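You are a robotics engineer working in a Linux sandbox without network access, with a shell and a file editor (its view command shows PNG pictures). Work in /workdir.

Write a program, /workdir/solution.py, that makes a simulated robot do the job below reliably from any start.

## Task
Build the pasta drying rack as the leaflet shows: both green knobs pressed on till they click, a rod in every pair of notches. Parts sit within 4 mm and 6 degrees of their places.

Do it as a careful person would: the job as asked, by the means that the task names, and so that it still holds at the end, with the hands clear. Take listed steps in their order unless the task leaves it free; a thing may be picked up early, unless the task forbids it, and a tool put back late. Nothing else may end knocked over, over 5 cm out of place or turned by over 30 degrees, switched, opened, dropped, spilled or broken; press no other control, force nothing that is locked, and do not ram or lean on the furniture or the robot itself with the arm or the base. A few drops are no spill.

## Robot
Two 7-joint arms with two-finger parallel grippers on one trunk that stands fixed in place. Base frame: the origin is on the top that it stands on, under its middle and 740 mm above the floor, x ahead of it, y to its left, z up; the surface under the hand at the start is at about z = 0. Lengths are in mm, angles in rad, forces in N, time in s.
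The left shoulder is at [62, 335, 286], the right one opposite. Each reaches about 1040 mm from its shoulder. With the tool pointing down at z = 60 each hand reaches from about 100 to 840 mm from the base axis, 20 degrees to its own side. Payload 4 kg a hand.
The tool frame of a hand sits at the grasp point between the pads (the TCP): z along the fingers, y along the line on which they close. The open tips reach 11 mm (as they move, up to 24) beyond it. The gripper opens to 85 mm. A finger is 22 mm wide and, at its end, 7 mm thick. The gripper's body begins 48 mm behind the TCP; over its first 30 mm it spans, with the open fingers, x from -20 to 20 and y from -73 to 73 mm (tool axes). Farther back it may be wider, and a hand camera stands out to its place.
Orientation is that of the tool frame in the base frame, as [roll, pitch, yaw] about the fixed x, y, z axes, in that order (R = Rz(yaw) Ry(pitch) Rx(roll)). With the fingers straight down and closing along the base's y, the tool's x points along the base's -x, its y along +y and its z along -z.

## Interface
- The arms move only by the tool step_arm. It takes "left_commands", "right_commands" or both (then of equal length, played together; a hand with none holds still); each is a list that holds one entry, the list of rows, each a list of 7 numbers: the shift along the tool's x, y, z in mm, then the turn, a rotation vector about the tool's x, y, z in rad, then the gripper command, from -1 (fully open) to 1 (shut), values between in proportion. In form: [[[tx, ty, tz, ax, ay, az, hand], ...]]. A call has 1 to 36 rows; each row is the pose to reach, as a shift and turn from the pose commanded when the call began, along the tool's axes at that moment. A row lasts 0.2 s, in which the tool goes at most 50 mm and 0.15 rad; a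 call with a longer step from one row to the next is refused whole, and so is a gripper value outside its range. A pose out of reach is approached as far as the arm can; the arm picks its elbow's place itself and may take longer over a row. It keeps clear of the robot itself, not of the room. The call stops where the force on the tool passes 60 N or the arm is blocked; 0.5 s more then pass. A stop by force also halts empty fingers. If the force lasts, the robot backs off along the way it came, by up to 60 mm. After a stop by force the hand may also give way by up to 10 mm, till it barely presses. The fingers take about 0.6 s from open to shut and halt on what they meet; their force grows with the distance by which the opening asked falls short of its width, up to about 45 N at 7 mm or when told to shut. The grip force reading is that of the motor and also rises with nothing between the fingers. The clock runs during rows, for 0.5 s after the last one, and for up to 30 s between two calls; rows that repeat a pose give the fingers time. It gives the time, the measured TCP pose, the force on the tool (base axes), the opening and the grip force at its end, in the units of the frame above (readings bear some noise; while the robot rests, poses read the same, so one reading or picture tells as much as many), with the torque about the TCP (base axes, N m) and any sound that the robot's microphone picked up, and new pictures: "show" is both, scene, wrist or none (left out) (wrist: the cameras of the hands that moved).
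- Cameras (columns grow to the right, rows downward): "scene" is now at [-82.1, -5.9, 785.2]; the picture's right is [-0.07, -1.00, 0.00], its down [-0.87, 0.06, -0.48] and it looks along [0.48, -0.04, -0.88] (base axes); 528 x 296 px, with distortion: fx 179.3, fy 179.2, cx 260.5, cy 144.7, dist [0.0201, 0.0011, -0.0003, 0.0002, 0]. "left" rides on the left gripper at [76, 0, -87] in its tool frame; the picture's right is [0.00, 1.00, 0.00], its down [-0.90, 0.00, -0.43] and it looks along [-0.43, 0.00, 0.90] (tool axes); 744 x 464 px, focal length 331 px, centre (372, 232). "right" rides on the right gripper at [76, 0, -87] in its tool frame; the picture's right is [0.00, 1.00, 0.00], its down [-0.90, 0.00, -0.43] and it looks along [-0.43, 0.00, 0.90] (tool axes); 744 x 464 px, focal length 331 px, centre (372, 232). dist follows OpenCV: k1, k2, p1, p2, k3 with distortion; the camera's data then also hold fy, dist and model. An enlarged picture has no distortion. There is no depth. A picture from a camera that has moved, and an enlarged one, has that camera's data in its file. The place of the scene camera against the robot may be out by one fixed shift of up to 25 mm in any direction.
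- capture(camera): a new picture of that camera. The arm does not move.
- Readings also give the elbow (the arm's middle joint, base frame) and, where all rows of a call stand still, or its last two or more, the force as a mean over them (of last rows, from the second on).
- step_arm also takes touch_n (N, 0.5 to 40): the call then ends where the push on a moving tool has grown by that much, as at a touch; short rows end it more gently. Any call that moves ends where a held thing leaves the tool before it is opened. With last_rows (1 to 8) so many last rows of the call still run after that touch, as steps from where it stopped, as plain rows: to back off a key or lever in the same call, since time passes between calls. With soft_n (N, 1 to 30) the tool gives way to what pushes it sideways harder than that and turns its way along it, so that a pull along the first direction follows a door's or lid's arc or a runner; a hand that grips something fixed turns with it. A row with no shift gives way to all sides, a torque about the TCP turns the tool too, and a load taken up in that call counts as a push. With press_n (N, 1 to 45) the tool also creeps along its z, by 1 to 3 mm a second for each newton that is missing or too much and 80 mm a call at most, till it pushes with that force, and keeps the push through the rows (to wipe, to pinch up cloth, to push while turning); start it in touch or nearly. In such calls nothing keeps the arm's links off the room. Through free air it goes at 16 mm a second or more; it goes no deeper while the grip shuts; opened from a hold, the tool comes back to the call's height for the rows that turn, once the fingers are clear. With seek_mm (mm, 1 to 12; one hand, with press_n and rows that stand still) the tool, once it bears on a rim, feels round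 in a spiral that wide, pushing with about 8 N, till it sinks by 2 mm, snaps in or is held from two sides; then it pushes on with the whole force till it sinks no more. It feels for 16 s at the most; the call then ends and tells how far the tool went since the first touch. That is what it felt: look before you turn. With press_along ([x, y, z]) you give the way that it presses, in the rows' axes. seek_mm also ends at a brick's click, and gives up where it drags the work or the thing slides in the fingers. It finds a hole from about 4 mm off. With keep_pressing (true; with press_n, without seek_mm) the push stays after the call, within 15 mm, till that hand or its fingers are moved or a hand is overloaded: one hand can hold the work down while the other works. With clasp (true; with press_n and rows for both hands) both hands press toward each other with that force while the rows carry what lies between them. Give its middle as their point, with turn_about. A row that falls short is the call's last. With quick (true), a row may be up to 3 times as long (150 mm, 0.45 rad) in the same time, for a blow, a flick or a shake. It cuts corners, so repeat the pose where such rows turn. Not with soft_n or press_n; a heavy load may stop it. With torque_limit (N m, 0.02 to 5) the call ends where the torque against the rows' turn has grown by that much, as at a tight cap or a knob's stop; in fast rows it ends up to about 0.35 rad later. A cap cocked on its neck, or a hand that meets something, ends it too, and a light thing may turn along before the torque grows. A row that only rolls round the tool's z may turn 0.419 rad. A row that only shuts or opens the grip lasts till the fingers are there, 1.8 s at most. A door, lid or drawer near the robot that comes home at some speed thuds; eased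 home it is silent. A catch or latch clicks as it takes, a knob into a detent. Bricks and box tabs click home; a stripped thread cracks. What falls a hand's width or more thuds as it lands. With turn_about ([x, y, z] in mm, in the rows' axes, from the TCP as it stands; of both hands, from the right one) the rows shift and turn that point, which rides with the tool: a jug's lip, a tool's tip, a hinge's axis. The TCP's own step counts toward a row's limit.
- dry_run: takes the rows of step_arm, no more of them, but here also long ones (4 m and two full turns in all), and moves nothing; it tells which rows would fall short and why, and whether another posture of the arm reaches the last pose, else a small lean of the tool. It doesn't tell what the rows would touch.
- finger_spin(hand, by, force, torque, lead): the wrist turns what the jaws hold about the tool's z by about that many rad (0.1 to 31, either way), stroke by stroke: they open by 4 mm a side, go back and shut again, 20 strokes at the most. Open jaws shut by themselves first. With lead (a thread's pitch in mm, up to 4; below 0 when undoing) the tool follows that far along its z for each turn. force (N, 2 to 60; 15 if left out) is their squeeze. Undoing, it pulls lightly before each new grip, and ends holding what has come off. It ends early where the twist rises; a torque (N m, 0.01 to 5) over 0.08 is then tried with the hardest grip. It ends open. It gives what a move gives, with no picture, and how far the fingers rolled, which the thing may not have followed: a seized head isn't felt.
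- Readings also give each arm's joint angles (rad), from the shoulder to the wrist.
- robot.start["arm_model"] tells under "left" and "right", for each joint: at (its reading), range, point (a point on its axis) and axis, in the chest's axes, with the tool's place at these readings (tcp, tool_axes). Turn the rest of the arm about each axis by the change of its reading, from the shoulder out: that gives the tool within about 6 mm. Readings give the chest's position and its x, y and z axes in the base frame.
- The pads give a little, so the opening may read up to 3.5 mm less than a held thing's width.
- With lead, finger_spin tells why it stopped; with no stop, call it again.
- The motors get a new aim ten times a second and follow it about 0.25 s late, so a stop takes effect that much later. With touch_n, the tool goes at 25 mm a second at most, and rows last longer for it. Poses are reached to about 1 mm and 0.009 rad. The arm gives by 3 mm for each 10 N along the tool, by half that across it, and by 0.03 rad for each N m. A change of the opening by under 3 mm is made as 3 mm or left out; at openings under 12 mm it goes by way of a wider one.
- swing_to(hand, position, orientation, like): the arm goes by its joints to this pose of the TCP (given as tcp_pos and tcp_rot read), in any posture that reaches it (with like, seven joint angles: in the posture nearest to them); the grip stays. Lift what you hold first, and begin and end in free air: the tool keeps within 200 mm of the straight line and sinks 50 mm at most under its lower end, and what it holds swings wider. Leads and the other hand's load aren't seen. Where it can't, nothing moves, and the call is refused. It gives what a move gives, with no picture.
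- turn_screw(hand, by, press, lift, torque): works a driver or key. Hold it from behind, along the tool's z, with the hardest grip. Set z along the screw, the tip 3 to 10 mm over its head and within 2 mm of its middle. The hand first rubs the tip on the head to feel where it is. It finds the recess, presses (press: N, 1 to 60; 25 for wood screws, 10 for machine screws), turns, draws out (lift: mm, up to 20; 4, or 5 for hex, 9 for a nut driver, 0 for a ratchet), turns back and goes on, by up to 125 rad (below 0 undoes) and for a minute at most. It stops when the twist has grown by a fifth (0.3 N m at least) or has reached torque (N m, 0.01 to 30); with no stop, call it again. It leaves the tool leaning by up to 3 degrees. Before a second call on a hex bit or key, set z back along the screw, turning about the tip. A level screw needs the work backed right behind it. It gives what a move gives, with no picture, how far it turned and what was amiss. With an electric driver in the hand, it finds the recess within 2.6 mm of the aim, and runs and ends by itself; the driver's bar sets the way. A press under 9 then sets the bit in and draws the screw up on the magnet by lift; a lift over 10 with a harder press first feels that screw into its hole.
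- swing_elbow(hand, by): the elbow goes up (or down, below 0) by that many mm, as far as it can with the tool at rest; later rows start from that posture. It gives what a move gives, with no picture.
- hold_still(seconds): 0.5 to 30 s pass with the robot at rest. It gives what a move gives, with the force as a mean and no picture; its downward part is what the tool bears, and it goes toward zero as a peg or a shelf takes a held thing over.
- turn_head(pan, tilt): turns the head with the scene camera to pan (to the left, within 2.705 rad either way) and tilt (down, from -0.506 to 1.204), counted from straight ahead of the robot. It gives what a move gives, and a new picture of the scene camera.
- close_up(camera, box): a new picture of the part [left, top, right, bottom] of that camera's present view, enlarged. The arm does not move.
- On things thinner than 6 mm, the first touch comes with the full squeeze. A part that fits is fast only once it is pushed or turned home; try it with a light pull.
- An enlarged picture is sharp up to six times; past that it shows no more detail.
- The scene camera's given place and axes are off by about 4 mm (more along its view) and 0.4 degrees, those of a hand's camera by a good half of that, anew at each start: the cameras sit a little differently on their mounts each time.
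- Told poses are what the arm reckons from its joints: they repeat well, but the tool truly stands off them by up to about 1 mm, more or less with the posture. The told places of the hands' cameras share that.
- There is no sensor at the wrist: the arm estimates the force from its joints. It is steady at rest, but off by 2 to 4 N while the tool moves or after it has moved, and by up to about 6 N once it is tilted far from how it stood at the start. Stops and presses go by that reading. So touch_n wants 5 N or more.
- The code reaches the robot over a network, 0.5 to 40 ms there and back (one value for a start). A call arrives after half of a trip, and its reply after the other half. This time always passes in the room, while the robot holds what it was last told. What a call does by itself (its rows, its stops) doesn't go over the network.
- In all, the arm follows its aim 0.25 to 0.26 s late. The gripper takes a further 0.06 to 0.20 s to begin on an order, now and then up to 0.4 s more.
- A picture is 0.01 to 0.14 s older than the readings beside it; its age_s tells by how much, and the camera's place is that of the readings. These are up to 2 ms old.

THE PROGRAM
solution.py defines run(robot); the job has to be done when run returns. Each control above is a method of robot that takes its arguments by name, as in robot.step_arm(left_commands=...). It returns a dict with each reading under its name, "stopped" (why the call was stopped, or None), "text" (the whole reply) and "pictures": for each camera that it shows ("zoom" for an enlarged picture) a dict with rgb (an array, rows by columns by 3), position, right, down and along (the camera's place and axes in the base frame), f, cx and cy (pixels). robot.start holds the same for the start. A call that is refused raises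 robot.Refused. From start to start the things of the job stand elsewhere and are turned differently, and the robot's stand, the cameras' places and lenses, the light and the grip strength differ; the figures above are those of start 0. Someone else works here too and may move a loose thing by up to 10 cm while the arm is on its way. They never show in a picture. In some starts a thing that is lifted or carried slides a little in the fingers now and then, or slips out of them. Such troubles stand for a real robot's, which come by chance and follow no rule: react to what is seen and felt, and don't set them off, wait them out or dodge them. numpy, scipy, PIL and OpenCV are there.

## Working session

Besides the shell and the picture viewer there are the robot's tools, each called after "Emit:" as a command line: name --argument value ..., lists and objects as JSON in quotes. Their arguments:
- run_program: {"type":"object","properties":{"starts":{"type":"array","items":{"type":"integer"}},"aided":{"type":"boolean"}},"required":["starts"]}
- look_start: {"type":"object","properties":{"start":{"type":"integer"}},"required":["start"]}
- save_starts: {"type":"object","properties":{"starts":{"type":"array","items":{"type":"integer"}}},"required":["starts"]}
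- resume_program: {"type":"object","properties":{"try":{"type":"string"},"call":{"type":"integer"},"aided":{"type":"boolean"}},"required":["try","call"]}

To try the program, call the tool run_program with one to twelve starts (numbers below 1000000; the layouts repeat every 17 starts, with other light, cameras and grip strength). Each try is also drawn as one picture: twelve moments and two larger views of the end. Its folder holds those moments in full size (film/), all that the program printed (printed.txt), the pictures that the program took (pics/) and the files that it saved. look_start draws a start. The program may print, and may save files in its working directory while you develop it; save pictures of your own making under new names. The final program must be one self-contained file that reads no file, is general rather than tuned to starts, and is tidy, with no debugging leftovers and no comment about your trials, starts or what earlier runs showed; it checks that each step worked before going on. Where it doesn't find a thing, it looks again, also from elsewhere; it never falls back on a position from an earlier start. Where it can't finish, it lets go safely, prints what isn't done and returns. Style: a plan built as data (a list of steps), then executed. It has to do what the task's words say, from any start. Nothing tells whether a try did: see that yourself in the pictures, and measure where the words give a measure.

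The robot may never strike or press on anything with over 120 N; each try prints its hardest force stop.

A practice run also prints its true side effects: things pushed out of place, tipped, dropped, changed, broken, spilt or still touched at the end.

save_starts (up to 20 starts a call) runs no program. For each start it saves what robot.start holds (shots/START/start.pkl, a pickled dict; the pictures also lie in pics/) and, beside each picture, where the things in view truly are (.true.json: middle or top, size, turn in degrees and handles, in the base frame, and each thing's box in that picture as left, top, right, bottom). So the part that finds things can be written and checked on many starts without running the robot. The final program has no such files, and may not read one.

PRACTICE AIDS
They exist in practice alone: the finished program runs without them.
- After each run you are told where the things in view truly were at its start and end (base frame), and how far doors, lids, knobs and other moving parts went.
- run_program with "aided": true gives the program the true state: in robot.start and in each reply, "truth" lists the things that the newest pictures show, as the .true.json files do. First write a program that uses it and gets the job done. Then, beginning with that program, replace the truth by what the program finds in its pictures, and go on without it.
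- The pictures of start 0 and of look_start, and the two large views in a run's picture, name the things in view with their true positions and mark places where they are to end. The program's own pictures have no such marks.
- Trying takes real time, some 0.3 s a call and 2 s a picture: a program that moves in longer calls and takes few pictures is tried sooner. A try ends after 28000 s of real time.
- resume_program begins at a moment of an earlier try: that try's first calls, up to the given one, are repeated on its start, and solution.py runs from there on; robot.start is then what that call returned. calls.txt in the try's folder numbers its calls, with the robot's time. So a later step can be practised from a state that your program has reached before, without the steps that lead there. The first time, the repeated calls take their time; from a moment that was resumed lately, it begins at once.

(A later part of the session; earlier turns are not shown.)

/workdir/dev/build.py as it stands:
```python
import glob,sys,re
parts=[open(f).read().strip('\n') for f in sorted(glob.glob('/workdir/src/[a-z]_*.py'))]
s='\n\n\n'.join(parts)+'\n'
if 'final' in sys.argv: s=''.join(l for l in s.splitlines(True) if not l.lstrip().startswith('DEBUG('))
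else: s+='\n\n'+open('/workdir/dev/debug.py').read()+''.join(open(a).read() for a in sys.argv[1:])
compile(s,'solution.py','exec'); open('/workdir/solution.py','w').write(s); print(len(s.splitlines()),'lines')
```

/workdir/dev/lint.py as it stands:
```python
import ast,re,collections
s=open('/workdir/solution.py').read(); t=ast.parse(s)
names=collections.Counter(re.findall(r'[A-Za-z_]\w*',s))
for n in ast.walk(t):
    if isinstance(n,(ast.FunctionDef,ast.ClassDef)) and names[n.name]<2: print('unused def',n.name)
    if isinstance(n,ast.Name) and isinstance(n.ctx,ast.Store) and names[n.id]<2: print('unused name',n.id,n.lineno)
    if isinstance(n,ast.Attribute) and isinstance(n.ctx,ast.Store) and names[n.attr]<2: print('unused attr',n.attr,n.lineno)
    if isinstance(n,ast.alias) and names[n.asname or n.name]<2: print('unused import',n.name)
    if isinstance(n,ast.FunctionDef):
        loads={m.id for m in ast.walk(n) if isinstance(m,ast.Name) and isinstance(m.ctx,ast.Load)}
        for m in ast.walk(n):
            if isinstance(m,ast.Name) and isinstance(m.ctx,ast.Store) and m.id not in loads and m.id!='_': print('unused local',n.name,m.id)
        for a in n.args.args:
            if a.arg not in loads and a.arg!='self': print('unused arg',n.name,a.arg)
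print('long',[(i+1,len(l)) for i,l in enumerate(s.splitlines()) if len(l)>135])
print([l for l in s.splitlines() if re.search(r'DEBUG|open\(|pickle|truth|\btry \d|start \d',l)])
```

```bash
cd /workdir && cat src/f_hand.py src/g_motion.py
```

```text
# ----------------------------------------------------------------------------
# One arm with its gripper and camera
# ----------------------------------------------------------------------------

FULL_OPENING = 85.0
GIVE = 0.3  # mm that the arm yields for each newton
SLIPPED = "the part has slipped"


class Hand:
    """Moves one arm in base-frame poses and takes pictures with its camera."""

    def __init__(self, robot, name, readings):
        self.robot, self.name, self.readings = robot, name, readings
        chest = pose(readings["chest position"], np.array(readings["chest axes"], float).T)
        self.arm = Kinematics(readings["arm_model"][name], chest)
        self.side = np.sign(self.arm.shoulder[1])
        self.aim = self.pose
        self.opening = min(self.width, FULL_OPENING)
        self.camera = Camera(table_tint(readings["pictures"][name]["rgb"]))
        self.held, self.grasp, self.grip = None, None, None
        self.clicked = False

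    @property
    def pose(self):
        turn = Rotation.from_euler("xyz", self.readings[self.name + "_tcp_rot"]).as_matrix()
        return pose(self.readings[self.name + "_tcp_pos"], turn)

    @property
    def joints(self):
        return np.array(self.readings[self.name + "_joint angles"], float)

    @property
    def width(self):
        return float(self.readings[self.name + "_width"])

    @property
    def force(self):
        return np.array(self.readings[self.name + "_force"], float)

    @property
    def has_lost_hold(self):
        return self.held is not None and self.width < 4

    @property
    def has_slipped(self):
        return self.held is not None and self.width < self.grasp.width - 5

    def call(self, control, **arguments):
        try:
            return getattr(self.robot, control)(**arguments)
        except self.robot.Refused as refusal:
            raise Trouble(f"{control} was refused") from refusal

    def note(self, reply, aim=None):
        """Keeps the readings of a reply; returns why the call stopped, if it did."""
        self.readings.update({key: value for key, value in reply.items() if key != "pictures"})
        self.clicked |= any(line.startswith("heard") and ("snap" in line or "click" in line) for line in reply["text"].splitlines())
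        DEBUG('reply', self, reply)
        if aim is not None:
            distance, angle = gap(aim, self.pose)
            self.aim = self.pose if reply["stopped"] or distance > 2.5 or angle > 0.02 else aim
        return reply["stopped"]

    def is_at(self, target):
        distance, angle = gap(target, self.pose)
        return distance < 4 and angle < 0.03

    def row(self, target):
        change = inverse(self.aim) @ target
        return [*change[:3, 3].tolist(), *turn_of(change).tolist(), 1 - 2 * self.opening / FULL_OPENING]

    def play(self, rows, aim, **options):
        return self.note(self.call("step_arm", **{self.name + "_commands": [rows]}, **options), aim)

    def follow(self, poses, **options):
        """Moves through the poses, a row for each; returns why it stopped, if it did."""
        poses = list(poses)
        while poses:
            rows, last = [], self.aim
            while poses and len(rows) < 34 and gap(self.aim, last)[1] < 2.6:
                distance, angle = gap(last, poses[0])
                share = 1 / max(distance / 48, angle / 0.145, 1)
                last = poses.pop(0) if share == 1 else blend(last, poses[0], share)
                rows.append(self.row(last))
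            stopped = self.play(rows, last, **options)
            if stopped or not self.is_at(last):
                return stopped
        return None

    def go(self, target, speed=40.0, rest=0, **options):
        """A straight move, at speed mm a row; returns why it stopped, if it did."""
        distance, angle = gap(self.aim, target)
        count = int(max(distance / speed, angle / 0.12)) + 1
        return self.follow([blend(self.aim, target, k / count) for k in range(1, count + 1)] + [target] * rest, **options)

    def move(self, target, speed=40.0, rest=0):
        """A straight move that has to get there."""
        for _ in range(2):
            if self.go(target, speed, rest):
                break
            if self.is_at(target):
                return
        raise Trouble(SLIPPED if self.has_slipped else "a move fell short")

    def swing(self, target, joints):
        """A move by the joints, into the posture nearest to the given one."""
        angles = Rotation.from_matrix(target[:3, :3]).as_euler("xyz")
        reply = self.call("swing_to", hand=self.name, position=target[:3, 3].tolist(), orientation=angles.tolist(), like=joints.tolist())
        if self.note(reply, target):
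            raise Trouble("a move was stopped")

    def can_reach(self, targets):
        """The posture in which the arm, going on from its present one, reaches the last target; None if it can't."""
        joints = self.joints[None]
        for target in targets:
            joints, reached = self.arm.polish(target[None], joints, rounds=8)
            if not reached[0] or self.arm.slack(joints)[0] < 0.05:
                return None
        return joints[0]

    def set_opening(self, opening):
        self.opening = opening
        return self.go(self.aim, rest=2)

    def press(self, force):
        """Creeps down till it pushes with this force, then eases off."""
        self.play([self.row(self.aim)] * 8, None, press_n=force, press_along=(-self.aim[2, :3]).tolist())
        self.aim = self.pose
        self.go(shift(z=GIVE * max(self.force[2] - 4, 0)) @ self.aim)
        self.aim = self.pose

    def wait(self, seconds=0.5):
        self.note(self.call("hold_still", seconds=seconds))

    def look(self):
        """A picture taken at rest."""
        self.wait()
        return View(self.call("capture", camera=self.name)["pictures"][self.name], self.width, self.camera)

    def zoom(self, view, points, margin=8.0):
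        """An enlarged picture of these points, with a margin in mm; None if they are out of the picture."""
        points = np.atleast_2d(points)
        pixels = view.project(points)
        if not view.inside(pixels.mean(axis=0), -10):
            return None
        pad = margin * view.focal / view.depth(points).min()
        share = np.clip(((np.ptp(pixels, axis=0) + 2 * pad) / view.size).max(), 1 / 5, 0.8)
        half = view.size * share / 2
        centre = np.clip((pixels.min(axis=0) + pixels.max(axis=0)) / 2, half, view.size - half)
        box = np.r_[centre - half, centre + half]
        zoomed = View(self.call("close_up", camera=self.name, box=box.tolist())["pictures"]["zoom"], self.width, self.camera)
        zoomed.table = view.table + [0, 0, exposure_step(view, zoomed, box)]
        return zoomed
# ----------------------------------------------------------------------------
# Moving without touching anything
# ----------------------------------------------------------------------------

TRAVEL_MARGIN = 25.0
ELBOW_SWINGS = np.array([0.0, -0.45, 0.45])
PADS = shift(z=12)
TRUNK = np.r_[np.linspace((0, 0, 0, 48), (0, 0, 180, 48), 7), np.linspace((-15, 0, 220, 48), (-82, 0, 785, 70), 10)]


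def hand_spheres(width):
    """Spheres (x, y, z, radius) round the fingers, the gripper, its camera and the wrist, in the tool frame."""
    half, tip = width / 2, fingertip(width)
    finger = np.concatenate(
        [np.linspace((x, half + 3.5, tip - 3.5, 3.5), (x, half + 3.5, tip - 35, 3.5), 5) for x in (-7.5, 0, 7.5)]
        + [np.linspace((x, half + 9.5, tip - 11, 5), (x, half + 9.5, tip - 41, 5), 4) for x in (-3.5, 3.5)]
        + [np.linspace((x, half + 20, tip - 51, 14), (x, 58, -76, 16), 4) for x in (-4, 4)]
        + [[(x, half + y, tip, 0) for x in (-11, 11) for y in (0, 7)], [(0, 14, -68, 21), (0, 34, -78, 22)]])
    body = np.concatenate([np.linspace((0, 0, -110, 42), (0, 0, -275, 48), 6), [(0, 0, -WRIST_TO_TCP, 60)],
                           [(-40, 0, -96, 21), (-40, 0, -112, 21), (58, 0, -104, 19), (76, 0, -99, 20), (88, 0, -101, 20)],
                           np.linspace((56, -28, -151, 26), (56, 28, -151, 26), 3)])
    return np.r_[finger, finger * [1, -1, 1, 1], body]


def part_spheres(shape):
    """Spheres along the longest axis of a part."""
    low, high = shape.bounds
    half = (high - low) / 2
    radius = np.linalg.norm(np.sort(half)[:2])
    along = np.eye(3)[half.argmax()] * max(half.max() - 0.6 * radius, 0)
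    count = int(half.max() / 7) + 1
    return np.c_[np.linspace(low + half - along, low + half + along, count), np.full(count, radius)]


def carried(tools, spheres):
    """The spheres, given in the tool frame, at each of the tool poses."""
    centres = spheres[:, :3] @ tools[:, :3, :3].transpose(0, 2, 1) + tools[:, None, :3, 3]
    return np.concatenate([centres, np.broadcast_to(spheres[:, 3:], (*centres.shape[:2], 1))], axis=2)


def hanging_spheres(hand):
    """Spheres, in the tool frame, over where the held part would pass if its longer end sank."""
    angles = -np.sign(hand.grip[0, 3]) * np.linspace(0, 1.2, 8)
    grips = np.array([PADS @ spin(Y, angle) @ inverse(PADS) @ hand.grip for angle in angles])
    return carried(grips, part_spheres(hand.held.shape)).reshape(-1, 4)


def link_spheres(points):
    """Spheres round the upper arm and the forearm, from each posture's joint points."""
    shoulder, elbow, wrist = (np.c_[points[:, j], np.full(len(points), r)] for j, r in ((1, 60), (3, 58), (5, 50)))
    return np.stack([*np.linspace(shoulder, elbow, 7)[2:], *np.linspace(elbow, wrist, 6)[1:-1]], axis=1)


def stand_spheres(hand):
    """Spheres round the fixed stand of an arm and its shoulder."""
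    x, y, z = hand.arm.shoulder
    return np.r_[np.linspace((x, y, 0, 54), (x, y, z - 90, 54), 7), [(x, y, z - 15, 82), (x, y, z + 50, 75)]]


def clearance(spheres, things, balls=None):
    """For each set of spheres, its least distance from the things and from other spheres."""
    centres = spheres[..., :3].reshape(-1, 3)
    least = np.full(len(centres), np.inf)
    for thing in things:
        least = np.minimum(least, thing.shape.distance(apply(inverse(thing.pose), centres)))
    if balls is not None:
        least = np.minimum(least, (cdist(centres, balls[:, :3]) - balls[:, 3]).min(axis=1))
    return (least.reshape(spheres.shape[:-1]) - spheres[..., 3]).min(axis=-1)


def spacing(part, things):
    """How far a part is from the nearest of the things."""
    return clearance(carried(part.pose[None], part_spheres(part.shape)), things)[0]


def lowest(spheres):
    return (spheres[..., 2] - spheres[..., 3]).min(axis=-1)


class Way:
    """The search for a way between two postures of an arm.

    The way keeps clear of everything by a margin that grows away from its ends; where it is narrow, by a share of that.
    A round rod can swivel between the pads, so it isn't carried low over tall things, except those that are under it at an end.
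    """

    def __init__(self, arms, hand, goal):
        self.arms, self.hand, self.share = arms, hand, 1.0
        self.ends = np.array([hand.joints, goal])
        self.end_points, gaps = self.points(self.ends), arms.gaps(hand, self.ends)
        self.allowed = np.minimum(0.7 * gaps, gaps - 3)
        others = arms.obstacles(hand.held) if hand.held and hand.held.kind == "rod" else []
        self.tall = [thing for thing in others if thing.middle[2] > 70 and self.can_hang(self.ends, [thing]).all()]

    def points(self, joints):
        return self.hand.arm.forward(np.array(joints))[0][:, :3, 3]

    def can_hang(self, joints, things):
        return clearance(carried(self.hand.arm.forward(joints)[0], hanging_spheres(self.hand)), things) > 5

    def distances(self, some, others):
        return cdist(self.points(some), self.points(others)) / 200 + cdist(some, others)

    def is_clear(self, joints):
        away = np.maximum(cdist(self.points(joints), self.end_points) - 15, 0)[..., None]
        margin = np.minimum(np.maximum(self.allowed, 0) + 0.15 * away, TRAVEL_MARGIN)
        wanted = self.share * margin + np.minimum(self.allowed + 0.3 * away, 0)
        clear = (self.arms.gaps(self.hand, joints) >= wanted.min(axis=1)).all(axis=1)
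        return clear & self.can_hang(joints, self.tall) if self.tall and self.share > 0.7 else clear

    def advance(self, start, end):
        """The end posture if the straight way to it is free, else one well short of where it is blocked."""
        joints = self.hand.arm.between(start, end, 15, 0.07)
        clear = self.is_clear(joints)
        return end if clear.all() else joints[int(0.7 * clear.argmin())]

    def detours(self):
        """Postures above the line between the ends, scattered round it, and drawn lengthwise from the start."""
        hand, random = self.hand, self.arms.random
        along = hand.pose[:3, :3] @ Thing(hand.held.kind, hand.grip).axis if hand.held else hand.pose[:3, 0]
        lifts = [(share, Z * height) for share in np.linspace(0, 1, 5) for height in range(50, 400, 60)]
        draws = [(0, along * length + Z * height) for length in range(-270, 271, 60) for height in (-25, 0, 120, 240)]
        sizes = np.minimum(random.uniform(0.15, 1.8, (300, 1)), 1)
        scattered = zip(random.uniform(-0.5, 1.5, 300).clip(0, 1), sizes * random.uniform((-170, -170, -30), (170, 170, 330), (300, 3)))
        shares, moves = (np.array(column) for column in zip(*lifts, *draws, *scattered))
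        joints = self.ends[0] + shares[:, None] * (self.ends[1] - self.ends[0])
        tools = hand.arm.forward(joints)[0]
        tools[:, :3, 3] += moves
        tools[-150:, :3, :3] = Rotation.from_rotvec(sizes[-150:] * random.normal(0, 0.2, (150, 3))).as_matrix() @ tools[-150:, :3, :3]
        joints, reached = hand.arm.polish(tools, joints)
        return joints[reached & (hand.arm.slack(joints) > 0.08) & (tools[:, 2, 3] < 620)]

    def variants(self, count):
        """Postures at random round both ends, the tool pointing more or less down."""
        arm, random = self.hand.arm, self.arms.random
        joints = self.ends[random.integers(2, size=count)] + random.normal(0, [0.3, 0.3, 0.1, 0.3, 0.3, 0.3, 0.9], (count, 7))
        return joints[(arm.slack(joints) > 0.08) & (arm.forward(joints)[0][:, 2, 2] < -0.6)]

    def shortest(self, stops):
        """The shortest free way that goes by some of these postures, roomy ones by choice; None if none is found."""
        tightness = 40 / np.r_[99, 99, np.clip(self.arms.room(self.hand, stops), TRAVEL_MARGIN, 99)]
        nodes, cleared = np.r_[self.ends, stops], set()
        cost = self.distances(nodes, nodes) * (tightness + tightness[:, None]) + 0.8
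        for _ in range(250):
            previous, path = dijkstra(cost, indices=1, return_predecessors=True)[1], [0]
            if previous[0] < 0:
                break
            while path[-1] != 1:
                path.append(previous[path[-1]])
            for leg in zip(path, path[1:]):
                if leg not in cleared and not np.array_equal(self.advance(*nodes[list(leg)]), nodes[leg[1]]):
                    cost[leg] = cost[leg[::-1]] = 0
                    break
                cleared.add(leg)
            else:
                return nodes[path]
        return None

    def threaded(self, targets):
        """A way found by growing free branches from both ends toward the targets till two meet; None if none do."""
        trees = [[[end]] for end in self.ends]
        for target in targets:
            tips = []
            for tree in sorted(trees, key=len):
                branch = tree[self.distances([target], [branch[-1] for branch in tree]).argmin()]
                target = self.advance(branch[-1], target)
                if np.array_equal(target, branch[-1]):
                    break
                tree.append(branch + [target])
                tips.append(target)
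            if len(tips) == 2 and np.array_equal(*tips):
                return np.array(trees[0][-1] + trees[1][-1][-2::-1])
        return None

    def find(self):
        """The postures at the corners of the way."""
        for self.share in (1.0, 0.8, 0.6, 0.45, 0.3, 0.2):
            if np.array_equal(self.advance(*self.ends), self.ends[1]):
                return self.ends
            detours = self.detours()
            way = self.shortest(detours[self.is_clear(detours)])
            if way is None:
                way = self.threaded(self.arms.random.permutation(np.r_[detours, self.variants(900)]))
                shorter = None if way is None else self.shortest(way[1:-1])
                way = way if shorter is None else shorter
            if way is not None:
                return way
        raise Trouble("there is no free way")


class Arms:
    """Both arms among the things on the table."""

    def __init__(self, robot):
        readings = dict(robot.start)
        self.hands = [Hand(robot, name, readings) for name in HANDS]
        self.things = [Thing("unseen", np.eye(4)), Thing("wall", np.eye(4))]
        self.stands = np.concatenate([TRUNK] + [stand_spheres(hand) for hand in self.hands])
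        self.random = np.random.default_rng(0)

    def other(self, hand):
        return self.hands[hand is self.hands[0]]

    def obstacles(self, *ignored):
        return [thing for thing in self.things if thing not in ignored]

    def load(self, hand):
        """Spheres round the hand and what it holds, in the tool frame."""
        spheres = hand_spheres(hand.width if hand.held else hand.opening)
        return np.r_[spheres, carried(hand.grip[None], part_spheres(hand.held.shape))[0]] if hand.held else spheres

    def gaps(self, hand, joints):
        """For each posture, three distances: of the load from the table and from all else, and of the links from all else."""
        other, things = self.other(hand), self.obstacles(hand.held)
        tools, points, _ = other.arm.forward(other.joints[None])
        rest = np.r_[link_spheres(points)[0], carried(tools, self.load(other)[-16:])[0], carried(tools, np.array([[0, 0, -40, 80]]))[0]]
        tools, points, _ = hand.arm.forward(joints)
        load, links = carried(tools, self.load(hand)), link_spheres(points)
        front, upper_arm = load[:, -36:, None], links[:, None, :3]
        own = np.linalg.norm((front - upper_arm)[..., :3], axis=3) - (front + upper_arm)[..., 3]
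        return np.c_[lowest(load) - BOARD_TOP, np.minimum(clearance(load, things, np.r_[rest, self.stands]), own.min(axis=(1, 2))),
                     clearance(links, things, np.r_[rest, TRUNK, stand_spheres(other)])]

    def room(self, hand, joints):
        return self.gaps(hand, joints).min(axis=1)

    def postures(self, hand, paths):
        """For each short path of tool poses: the best posture at its start, and a cost (infinite without one)."""
        count, length = paths.shape[:2]
        paths, swivels = np.repeat(paths, len(ELBOW_SWINGS), axis=0), np.tile(ELBOW_SWINGS, count)
        first, slack = hand.arm.solve(paths[:, 0], swivels)
        joints = first.copy()
        for k in range(length):
            alive = np.flatnonzero(slack > 0.06)
            if len(alive):
                joints[alive], reached = hand.arm.polish(paths[alive, k], joints[alive], rounds=4)
                links = link_spheres(hand.arm.forward(joints[alive])[1])
                free = clearance(links, self.obstacles(hand.held), np.r_[TRUNK, stand_spheres(self.other(hand))]) > 20
                slack[alive] = np.where(reached & free, np.minimum(slack[alive], hand.arm.slack(joints[alive])), -1)
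        cost = np.where(slack > 0.06, 8 * np.maximum(0.35 - slack, 0) + 1.5 * np.abs(swivels), np.inf).reshape(count, -1)
        best = cost.argmin(axis=1)
        return first.reshape(count, -1, 7)[np.arange(count), best], cost.min(axis=1)

    def travel(self, hand, target, joints=None, onward=()):
        """Takes the tool to the target through free air, into a posture from which it can reach the onward poses."""
        if joints is None:
            (joints,), (cost,) = self.postures(hand, np.array([[target, *onward]]))
            if not np.isfinite(cost):
                raise Trouble("a pose is out of reach")
        distance, angle = gap(hand.pose, target)
        near = distance < 260 and angle < 0.6 and hand.can_reach([target, *onward]) is not None
        route = Way(self, hand, hand.can_reach([target]) if near else joints).find()
        DEBUG('route', hand, route)
        for leg, (start, end) in enumerate(zip(route, route[1:]), 2):
            tools = hand.arm.forward(hand.arm.between(start, end, 40, 0.125))[0]
            if leg == len(route):
                tools[-1] = target
            if hand.follow(tools[1:]):
                raise Trouble(SLIPPED if hand.has_slipped else "a move was stopped")
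            if not hand.is_at(tools[-1]):
                self.swing(hand, tools[-1], end)
        if hand.can_reach(onward or [target]) is None:
            self.swing(hand, target, joints)

    def swing(self, hand, target, joints):
        """Takes the arm by its joints, along a free way, into this posture at the target."""
        route = Way(self, hand, joints).find()
        DEBUG('route', hand, route)
        for tool, posture in zip([*hand.arm.forward(route)[0][1:-1], target], route[1:]):
            hand.swing(tool, posture)

    def park(self, hand):
        """Takes a hand out of the other one's way."""
        spot = tool_down((130, 670 * hand.side, 400), 0.6 * hand.side)
        if not hand.is_at(spot):
            self.travel(hand, spot)

    def rate(self, hand, paths, opening, ignored, floor):
        """For each path of tool poses: a cost (infinite if the hand would touch or not reach), and its first posture."""
        spheres = carried(paths.reshape(-1, 4, 4), hand_spheres(opening))
        room = clearance(spheres, self.obstacles(*ignored), self.stands).reshape(len(paths), -1).min(axis=1)
        height = lowest(spheres).reshape(len(paths), -1).min(axis=1)
        wrists = paths[..., :3, 3] - WRIST_TO_TCP * paths[..., :3, 2]
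        in_front = (wrists[..., 0] > np.where(wrists[..., 1] * hand.side > 450, -200, 0)).all(axis=1)
        free = (room > 0.5) & (height > floor + 0.8) & in_front
        cost, joints = np.full(len(paths), np.inf), np.zeros((len(paths), 7))
        if free.any():
            joints[free], cost[free] = self.postures(hand, paths[free])
        turning, slant = 0.12 * np.abs(joints - hand.joints)[:, 4:].max(axis=1), 7 * np.abs(paths[:, 0, 2, 1])
        return cost + 4 * ramp(-room, -14, 0) + 0.7 * (height < BOARD_TOP + 1) + turning + slant, joints
```

```bash
cd /workdir && python3 dev/build.py && cat dev/nominal.py | head -40 && cat dev/mc.sh && (time python3 dev/nominal.py 0 17) 2>&1 | tail -30
```

```text
2404 lines
_a=__import__('sys').argv; __name__='x'
exec(open('/workdir/dev/sim.py').read())
ROUNDS=[]
_find=Way.find
def find(self):
    t0=time.time()
    try: return _find(self)
    finally:
        if self.share<1 or self.allowed[:,:2].min()<-3 or time.time()-t0>8: ROUNDS.append((self.arms.stepname,self.hand.name[0],self.share,self.allowed.round().tolist(),round(time.time()-t0,1)))
Way.find=find
for seed in range(int(_a[1]),int(_a[2])):
    n=seed%17; r=np.random.default_rng(seed); b=sim_for(n); b.random=r; t0=time.time(); ROUNDS.clear(); errs=[]
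    if seed>=17:
        for th in [t for t in b.things if t.kind in HANDLING]: th.pose=shift(*r.normal(0,[1.5,1.5,1]))@th.pose
    for step in PLAN:
        b.stepname=step.name
        for go in range(6):
            try: b.carry_out(step)
            except Trouble as e:
                errs.append(step.name+': '+str(e)); b.setbacks+=1; b.back_off()
                for h in b.hands:
                    with suppress(Trouble): b.park(h)
            if b.is_done(step): b.setbacks=0; break
        else: errs.append('FAIL '+step.name); break
    print(seed,'layout',n,f'{time.time()-t0:.0f}s',errs,ROUNDS,flush=True)
#!/bin/bash
# mc.sh kinds from to
export OMP_NUM_THREADS=1 OPENBLAS_NUM_THREADS=1; m=$((($2+$3)/2))
timeout 560 python3 /workdir/dev/sim.py $1 $2 $m > /tmp/s1.out 2>&1 &
timeout 560 python3 /workdir/dev/sim.py $1 $m $3 > /tmp/s2.out 2>&1; wait
cat /tmp/s1.out /tmp/s2.out | awk '{print $1,$3}' | sort | uniq -c; grep -h "FAIL\|!\|Error" /tmp/s1.out /tmp/s2.out | cut -c1-220
Still running in the background as job /tmp/bash_jobs.1000/f0f5b553bf4d (pid 13994).
```

```bash
tail -22 /tmp/bash_jobs.1000/f0f5b553bf4d/stdout | cut -c1-250
```

```text
cat /tmp/s1.out /tmp/s2.out | awk '{print $1,$3}' | sort | uniq -c; grep -h "FAIL\|!\|Error" /tmp/s1.out /tmp/s2.out | cut -c1-220
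0 layout 0 29s [] []
1 layout 1 35s [] []
2 layout 2 32s [] []
3 layout 3 39s [] []
4 layout 4 51s [] [('rod 5', 'l', 1.0, [[64.0, 35.0, 45.0], [202.0, 35.0, 150.0]], 13.5)]
5 layout 5 35s [] []
6 layout 6 62s [] [('rod 1', 'r', 1.0, [[62.0, 49.0, 177.0], [202.0, 15.0, 71.0]], 8.8)]
7 layout 7 35s [] []
8 layout 8 44s [] [('rod 4', 'l', 1.0, [[64.0, 44.0, 62.0], [202.0, 24.0, 154.0]], 8.1)]
9 layout 9 41s [] []
10 layout 10 40s [] [('knob 2', 'r', 1.0, [[219.0, -4.0, 35.0], [258.0, 152.0, 130.0]], 0.0)]
11 layout 11 47s [] [('rod 6', 'r', 1.0, [[63.0, 50.0, 132.0], [202.0, 35.0, 71.0]], 8.1)]
12 layout 12 37s [] []
13 layout 13 31s [] []
14 layout 14 71s [] [('rod 2', 'r', 1.0, [[60.0, 48.0, 103.0], [202.0, 15.0, 106.0]], 10.5), ('rod 4', 'r', 1.0, [[65.0, 54.0, 103.0], [205.0, 22.0, 94.0]], 9.5), ('rod 6', 'l', 1.0, [[66.0, 19.0, 41.0], [205.0, 37.0, 107.0]], 8.3)]
15 layout 15 46s [] []
16 layout 16 31s [] [('arm 1', 'l', 1.0, [[207.0, 28.0, 104.0], [191.0, -9.0, 92.0]], 0.0)]

real	11m50.790s
user	11m40.174s
sys	0m1.645s
```

```bash
cd /workdir && cat src/a_geometry.py src/b_shapes.py src/c_kinematics.py
```

```text
"""Builds the pasta drying rack.

PLAN lists the leaflet's steps. The hand cameras survey the table and find each part by fitting its
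shape to the pictures. For each step a hand takes a part, measures how it sits in the fingers and
where its seat is, lowers it by touch, and looks whether it is in place; the knobs are pressed till
they click. After a setback the hands back off, everything is surveyed anew, and the plan goes on.
"""
import itertools
from contextlib import suppress
from dataclasses import dataclass, field, replace

import cv2
import numpy as np
from scipy.ndimage import map_coordinates
from scipy.sparse.csgraph import dijkstra
from scipy.spatial import ConvexHull
from scipy.spatial.distance import cdist
from scipy.spatial.transform import Rotation

# ----------------------------------------------------------------------------
# Poses (4 x 4 matrices; mm and rad)
# ----------------------------------------------------------------------------

HANDS = ("left", "right")
X, Y, Z = np.eye(3)


def pose(position=(0, 0, 0), turn=(0, 0, 0)):
    """A pose from a position and a rotation vector or rotation matrix."""
    out = np.eye(4)
    turn = np.asarray(turn, float)
    out[:3, :3] = turn if turn.ndim == 2 else cv2.Rodrigues(turn)[0]
    out[:3, 3] = position
    return out


def shift(x=0.0, y=0.0, z=0.0):
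    return pose((x, y, z))


def spin(axis, angle):
    return pose(turn=axis * angle)


def inverse(a):
    return pose(-a[:3, :3].T @ a[:3, 3], a[:3, :3].T)


def apply(a, points):
    return np.asarray(points, float) @ a[:3, :3].T + a[:3, 3]


def turn_of(a):
    return Rotation.from_matrix(a[:3, :3]).as_rotvec()


def yaw_of(a):
    return float(np.arctan2(a[1, 0], a[0, 0]))


def gap(a, b):
    """The distance and the angle between two poses."""
    d = inverse(a) @ b
    return float(np.linalg.norm(d[:3, 3])), float(np.linalg.norm(turn_of(d)))


def blend(a, b, share):
    d = inverse(a) @ b
    return a @ pose(d[:3, 3] * share, turn_of(d) * share)


def unit(v):
    v = np.asarray(v, float)
    return v / np.maximum(np.linalg.norm(v, axis=-1, keepdims=True), 1e-9)


def wrap(angle):
    return (angle + np.pi) % (2 * np.pi) - np.pi


def frame_along(origin, axis):
    """A frame with its x along the axis and its y level."""
    return shift(*origin) @ spin(Z, np.arctan2(axis[1], axis[0])) @ spin(Y, -np.arctan2(axis[2], np.hypot(*axis[:2])))


TOOL_DOWN = pose(turn=np.diag([-1.0, 1.0, -1.0]))


def tool_down(position, heading, lean=0.0):
    """The tool pointing down, its camera toward the heading, the fingers leaning toward the camera's side."""
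    return shift(*position) @ spin(Z, heading + np.pi) @ TOOL_DOWN @ spin(Y, lean)


class Trouble(Exception):
    """Something did not go as planned."""
# ----------------------------------------------------------------------------
# The kit: sizes of the parts and their shapes
# ----------------------------------------------------------------------------

SLAB_TOP, SOCKET_TOP, POST_SPAN = 22.0, 52.0, 105.0
SHOULDER, TENON_TOP, PIN_TOP = 200.0, 225.5, 249.3
ARM_HEIGHT, NOTCH_FLOOR, BAR_HEIGHT, KNOB_HEIGHT = 26.0, 16.0, 12.0, 26.0
NOTCHES = (-110.0, -75.0, -40.0, 40.0, 75.0, 110.0)
ROD_RADIUS, BOARD_TOP = 6.0, 8.0
KNOB_TILT = 1.42  # of a knob that lies on its side


def corners_of(low, high):
    return np.array(list(itertools.product(*zip(low, high))), float)


def box_distance(points, low, high):
    x, y, z = (np.abs(points - (low + high) / 2) - (high - low) / 2).T
    outside = np.sqrt(np.maximum(x, 0) ** 2 + np.maximum(y, 0) ** 2 + np.maximum(z, 0) ** 2)
    return outside + np.minimum(np.maximum(np.maximum(x, y), z), 0)


class Shape:
    """A thing in its own frame: convex pieces, and the sharp edges by which it is recognised."""

    def __init__(self, colour=None):
        self.colour = colour
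        self.hulls = []
        self.planes = []
        self.boxes = np.zeros((0, 2, 3))
        self.edges = np.zeros((0, 2, 3))
        self.rounds = []
        self.parts = [self]

    def joined(self, other):
        """A shape of two materials."""
        both = Shape()
        both.parts, both.boxes = [self, other], np.r_[self.boxes, other.boxes]
        both.hulls, both.planes = self.hulls + other.hulls, self.planes + other.planes
        return both

    def piece(self, vertices):
        vertices = np.asarray(vertices, float)
        self.hulls.append(vertices)
        self.planes.append(np.unique(np.round(ConvexHull(vertices).equations, 4), axis=0))
        self.boxes = np.r_[self.boxes, [[vertices.min(axis=0), vertices.max(axis=0)]]]
        return self

    def loop(self, points):
        points = np.asarray(points, float)
        self.edges = np.r_[self.edges, np.stack([points, np.roll(points, -1, axis=0)], axis=1)]
        return self

    def line(self, start, end):
        self.edges = np.r_[self.edges, [[start, end]]]
        return self

    def block(self, low, high, edges=True):
        corners = corners_of(low, high)
        for i, j in itertools.combinations(range(8), 2):
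            if edges and i ^ j in (1, 2, 4):
                self.line(corners[i], corners[j])
        return self.piece(corners)

    def square(self, x, z, side, y=0.0):
        return self.loop([(x + a * side / 2, y + b * side / 2, z) for a, b in ((1, 1), (-1, 1), (-1, -1), (1, -1))])

    def circle(self, x, z, radius):
        return self.loop(self._rings([(radius, z)], 16) + [x, 0, 0])

    def lathe(self, profile, frame=np.eye(4)):
        """A convex piece turned about the frame's z, from (radius, height) pairs."""
        self.rounds.append(apply(frame, self._rings(profile, 48)))
        return self.piece(apply(frame, self._rings(profile, 20)))

    def slab(self, low, high, radius):
        """A block with rounded edges, of whose outline only the upper edges count: its sides lie in shadow."""
        bulge = radius * unit([v for v in itertools.product((-1, -0.41, 0, 0.41, 1), repeat=3) if np.abs(v).max() == 1])
        surface = (corners_of(np.add(low, radius), np.subtract(high, radius))[:, None] + bulge).reshape(-1, 3)
        self.rounds.append(surface[surface[:, 2] > high[2] - 1.01 * radius])
        self.piece(corners_of(low, high))
        self.planes[-1] = np.array([[*n, 0.15 - (surface @ n).max()] for n in unit(
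            [v for v in itertools.product((-1, 0, 1), repeat=3) if any(v)])])
        return self

    @staticmethod
    def _rings(profile, count):
        angles = np.arange(count) * 2 * np.pi / count
        return np.array([(r * np.cos(a), r * np.sin(a), z) for r, z in profile for a in angles])

    @property
    def bounds(self):
        return self.boxes[:, 0].min(axis=0), self.boxes[:, 1].max(axis=0)

    def blocks(self, starts, end, grow=0.0):
        """Whether the segments from the starts to the end pass through the shape, grown by that much."""
        hit = np.zeros(len(starts), bool)
        for planes in self.planes:
            near = starts @ planes[:, :3].T + planes[:, 3] - grow
            far = planes[:, :3] @ end + planes[:, 3] - grow
            with np.errstate(divide="ignore", invalid="ignore"):
                share = near / (near - far)
            enter = np.where(near > 0, np.where(far < 0, share, 2.0), 0.0).max(axis=1)
            leave = np.where((near <= 0) & (far > 0), share, 1.0).min(axis=1)
            hit |= enter < leave
        return hit

    def distance(self, points):
        """The signed distance from the points to the boxes round the pieces."""
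        distance = box_distance(points, *self.bounds)
        near = np.flatnonzero(distance < 90)
        if len(self.boxes) > 1 and len(near):
            distance[near] = np.min([box_distance(points[near], *box) for box in self.boxes], axis=0)
        return distance


def base_shape():
    sockets = Shape("brass")
    for x in (-POST_SPAN, POST_SPAN):
        for side in (-1, 1):
            sockets.block((x + side * 12.7, -16, SLAB_TOP), (x + side * 16, 16, SOCKET_TOP), edges=False)
            sockets.block((x - 16, side * 12.7, SLAB_TOP), (x + 16, side * 16, SOCKET_TOP), edges=False)
            for other in (-1, 1):
                sockets.line((x + side * 16, other * 16, SLAB_TOP), (x + side * 16, other * 16, SOCKET_TOP))
        for z, side in ((SOCKET_TOP, 32.1), (SOCKET_TOP, 25.6), (SLAB_TOP, 32.1)):
            sockets.square(x, z, side)
    return Shape("marble").slab((-135, -65, 0), (135, 65, SLAB_TOP), 2.5).joined(sockets)


def post_shape():
    wood = Shape("walnut").block((-12, -12, 1.5), (12, 12, SHOULDER)).block((-6, -6, SHOULDER), (6, 6, TENON_TOP - 1.5))
    for half, z, narrow_z in ((12, 1.5, 0), (6, TENON_TOP - 1.5, TENON_TOP)):
        wood.piece(np.r_[corners_of((-half, -half, z), (half, half, z)),
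                         corners_of((1.5 - half, 1.5 - half, narrow_z), (half - 1.5, half - 1.5, narrow_z))])
        wood.square(0, narrow_z, 2 * half - 3)
    pin = Shape("brass").lathe([(4, TENON_TOP), (4, PIN_TOP - 0.8), (3.2, PIN_TOP)])
    return wood.joined(pin.circle(0, PIN_TOP - 0.8, 4).circle(0, PIN_TOP, 3.2))


def arm_shape():
    shape = Shape("walnut").block((-128, -11, 0), (128, 11, NOTCH_FLOOR), edges=False)
    profile = [(-128, 0), (-128, ARM_HEIGHT)]
    for x in NOTCHES:
        flank = [(7.9, ARM_HEIGHT), (6.4, ARM_HEIGHT - 2.2), (6.4, NOTCH_FLOOR)]
        profile += [(x - dx, z) for dx, z in flank] + [(x + dx, z) for dx, z in flank[::-1]]
    profile += [(128, ARM_HEIGHT), (128, 0)]
    for y in (-11, 11):
        shape.loop([(x, y, z) for x, z in profile])
    for x, z in profile:
        if z != ARM_HEIGHT - 2.2:
            shape.line((x, -11, z), (x, 11, z))
    for tooth in [profile[:5]] + [profile[k:k + 6] for k in range(5, 35, 6)] + [profile[-5:]]:
        shape.piece([(x, y, z) for x, z in tooth for y in (-11, 11)])
    return shape.square(0, ARM_HEIGHT, 13.2).square(0, 0, 13.2)


def bar_shape():
    shape = Shape("walnut").block((-120, -11, 0), (120, 11, BAR_HEIGHT))
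    for x, z in itertools.product((-POST_SPAN, POST_SPAN), (0, BAR_HEIGHT)):
        shape.circle(x, z, 4.75)
    return shape


def knob_shape():
    head = [(8.5 + 4 * np.cos(a), middle + side * 4 * np.sin(a))
            for middle, side in ((17, -1), (KNOB_HEIGHT - 4, 1)) for a in np.linspace(0, np.pi / 2, 5)]
    return Shape("green").lathe([(8.5, 0), (9, 0.5), (9, 13)]).lathe(head).circle(0, 0, 4.3)


def rod_shape():
    return Shape("beech").lathe([(5, -135), (ROD_RADIUS, -134), (ROD_RADIUS, 134), (5, 135)], spin(Y, np.pi / 2))


def fingertip(width):
    """How far the finger tips reach beyond the TCP at this opening."""
    return 24.0 + 57.15 * (np.sqrt(1 - (width / 114.3 - 0.103) ** 2) - 0.9947)


def gripper_shape(width):
    """The fingers and the palm in the tool frame, as far as they can hide things from the camera."""
    shape, half, tip = Shape(), width / 2, fingertip(width)
    for side in (-1, 1):
        outlines = [
            (11, [(half, tip), (half + 7, tip), (half + 7, tip - 38), (half, tip - 38)]),
            (8, [(half + 7, tip - 6), (half + 14, tip - 6), (half + 14, tip - 46), (half + 7, tip - 46)]),
            (15, [(half + 8, tip - 40), (half + 32, tip - 43), (73, -72), (45, -85)]),
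            (20, [(half, tip - 39), (half + 14, tip - 44), (22, -85), (6, -85)]),
        ]
        for depth, outline in outlines:
            shape.piece([(x, side * y, z) for y, z in outline for x in (-depth, depth)])
    return shape.block((-20, -24, -90), (20, 24, -48), edges=False)


SHAPES = {"base": base_shape(), "post": post_shape(), "arm": arm_shape(), "bar": bar_shape(),
          "knob": knob_shape(), "rod": rod_shape(),
          "leaflet": Shape("marble").block((-210, 0, -2), (210, 305, 0)),
          "holder": Shape().block((-19, -19, 0), (19, 19, 18)),
          "unseen": Shape().block((170, -1000, 0), (1000, 1000, 275)),
          "wall": Shape().block((690, -1500, 0), (1500, 1500, 1500))}


@dataclass(eq=False)
class Thing:
    """A thing and where it is believed to be."""
    kind: str
    pose: np.ndarray

    @property
    def shape(self):
        return SHAPES[self.kind]

    @property
    def middle(self):
        return apply(self.pose, np.mean(self.shape.bounds, axis=0))

    @property
    def axis(self):
        """The direction of its greatest length."""
        return self.pose[:3, np.ptp(self.shape.bounds, axis=0).argmax()]

    @property
    def is_long(self):
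        return np.ptp(self.shape.bounds, axis=0).max() > 100

    @property
    def is_lying(self):
        return self.is_long and abs(self.axis[2]) < 0.7

    @property
    def heading(self):
        return float(np.arctan2(self.axis[1], self.axis[0]))

    @property
    def bottom(self):
        return apply(self.pose, np.concatenate(self.shape.hulls))[:, 2].min()
# ----------------------------------------------------------------------------
# Arm kinematics
# ----------------------------------------------------------------------------

UPPER_ARM, FOREARM, WRIST_TO_TCP = 420.8, 314.4, 309.5


class Kinematics:
    """Forward and inverse kinematics of one arm, for many postures at once."""

    def __init__(self, model, chest):
        self.at = np.array(model["at"], float)
        self.low, self.high = np.array(model["range"], float).T
        self.points = apply(chest, model["point"])
        self.axes = unit(np.array(model["axis"]) @ chest[:3, :3].T)
        tool_axes = Rotation.from_matrix(np.array(model["tool_axes"]).T).as_matrix()
        self.tool = chest @ pose(model["tcp"], tool_axes)
        self.cross = np.array([np.cross(np.eye(3), axis) for axis in self.axes])
        _, points, axes = self.forward(np.zeros((1, 7)))
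        self.shoulder = np.r_[points[0, 0, :2], points[0, 1, 2]]
        self.sign = np.sign(axes[0].sum(axis=1))

    def forward(self, joints):
        """The tool poses and each joint's point and axis."""
        count = len(joints)
        turn, move = np.tile(np.eye(3), (count, 1, 1)), np.zeros((count, 3))
        points, axes = np.empty((count, 7, 3)), np.empty((count, 7, 3))
        for j, cross in enumerate(self.cross):
            points[:, j] = turn @ self.points[j] + move
            axes[:, j] = turn @ self.axes[j]
            angle = (joints[:, j] - self.at[j])[:, None, None]
            turn = turn @ (np.eye(3) + np.sin(angle) * cross + (1 - np.cos(angle)) * (cross @ cross))
            move = points[:, j] - turn @ self.points[j]
        tools = np.tile(np.eye(4), (count, 1, 1))
        tools[:, :3, :3] = turn @ self.tool[:3, :3]
        tools[:, :3, 3] = turn @ self.tool[:3, 3] + move
        return tools, points, axes

    def polish(self, targets, joints, rounds=6):
        """The nearest postures that reach the targets, and whether they do."""
        joints = np.array(joints, float)
        for index in range(rounds + 1):
            tools, points, axes = self.forward(joints)
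            twist = Rotation.from_matrix(targets[:, :3, :3] @ tools[:, :3, :3].transpose(0, 2, 1))
            error = np.c_[(targets[:, :3, 3] - tools[:, :3, 3]) / 300, twist.as_rotvec()]
            if index == rounds:
                return joints, np.linalg.norm(error, axis=1) < 0.003
            jac = np.concatenate([np.cross(axes, tools[:, None, :3, 3] - points) / 300, axes], axis=2)
            step = jac @ np.linalg.solve(jac.transpose(0, 2, 1) @ jac + 3e-4 * np.eye(6), error[..., None])
            joints += np.clip(step[..., 0], -0.35, 0.35)

    def guess(self, targets, swivel):
        """Elbow-up postures of the idealised arm, the elbow swung by swivel about the shoulder-wrist line."""
        reach = targets[:, :3, 3] - WRIST_TO_TCP * targets[:, :3, 2] - self.shoulder
        length = np.linalg.norm(reach, axis=1, keepdims=True)
        along = reach / length
        up = unit(Z - along * along[:, 2:])
        swivel = np.reshape(swivel, (-1, 1))
        out = np.cos(swivel) * up + np.sin(swivel) * np.cross(along, up)
        cosine = np.clip((UPPER_ARM**2 + length**2 - FOREARM**2) / (2 * UPPER_ARM * length), -1, 0.9999)
        upper = cosine * along + np.sqrt(1 - cosine**2) * out
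        fore = unit(reach - UPPER_ARM * upper)
        hinge = unit(np.cross(upper, fore))
        first = Rotation.from_matrix(np.stack([np.cross(hinge, upper), hinge, upper], axis=2))
        second = np.stack([np.cross(hinge, fore), hinge, fore], axis=1)
        last = second @ targets[:, :3, :3] @ np.diag([-1.0, -1.0, 1.0])
        bend = np.arccos(np.clip((upper * fore).sum(axis=1), -1, 1))
        return np.c_[self._ball(first.as_matrix(), True), bend, self._ball(last, False)] * self.sign

    @staticmethod
    def _ball(turn, untwisted_link):
        """z-y-z angles of a shoulder or wrist, on the branch that keeps the arm's links untwisted."""
        angles = np.c_[np.arctan2(turn[:, 1, 2], turn[:, 0, 2]), np.arccos(np.clip(turn[:, 2, 2], -1, 1)),
                       np.arctan2(turn[:, 2, 1], -turn[:, 2, 0])]
        flip = np.abs(angles[:, 2 if untwisted_link else 0]) > 2.2
        angles[flip] = angles[flip] * [1, -1, 1] + [np.pi, 0, np.pi]
        return wrap(angles)

    def between(self, start, end, distance, angle):
        """Postures on the line between two postures, so many mm and rad of the tool apart at most."""
        tools = self.forward(np.linspace(start, end, 9))[0]
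        steps = np.array([gap(a, b) for a, b in zip(tools, tools[1:])]) / [distance, angle]
        return np.linspace(start, end, int(8 * steps.max()) + 2)

    def slack(self, joints):
        """How far each posture is from its nearest joint limit or from the stretched arm."""
        room = np.minimum(joints - self.low, self.high - joints)
        room[:, 3] = np.minimum(room[:, 3] * 1.5, joints[:, 3] - 0.35)
        return room.min(axis=1)

    def solve(self, targets, swivel):
        """Postures for the targets, and their slack (negative where there is none)."""
        joints, reached = self.polish(targets, self.guess(targets, swivel), rounds=4)
        return joints, np.where(reached, self.slack(joints), -1.0)
```

```bash
cd /workdir && cp -r src src_bak_030 && python3 dev/build.py final && python3 dev/lint.py; grep -n -i "debug\|open(\|pickle" solution.py | head; wc -l solution.py; md5sum solution.py; cp solution.py dev/final_031.py
```

```text
2324 lines
long [(829, 138), (1110, 137), (1281, 136), (1373, 136), (1585, 136), (1589, 137), (1794, 144), (1889, 137), (1957, 137)]
[]
2324 solution.py
f56b86dfb0b9e357e09500e8e7fd423d  solution.py
```

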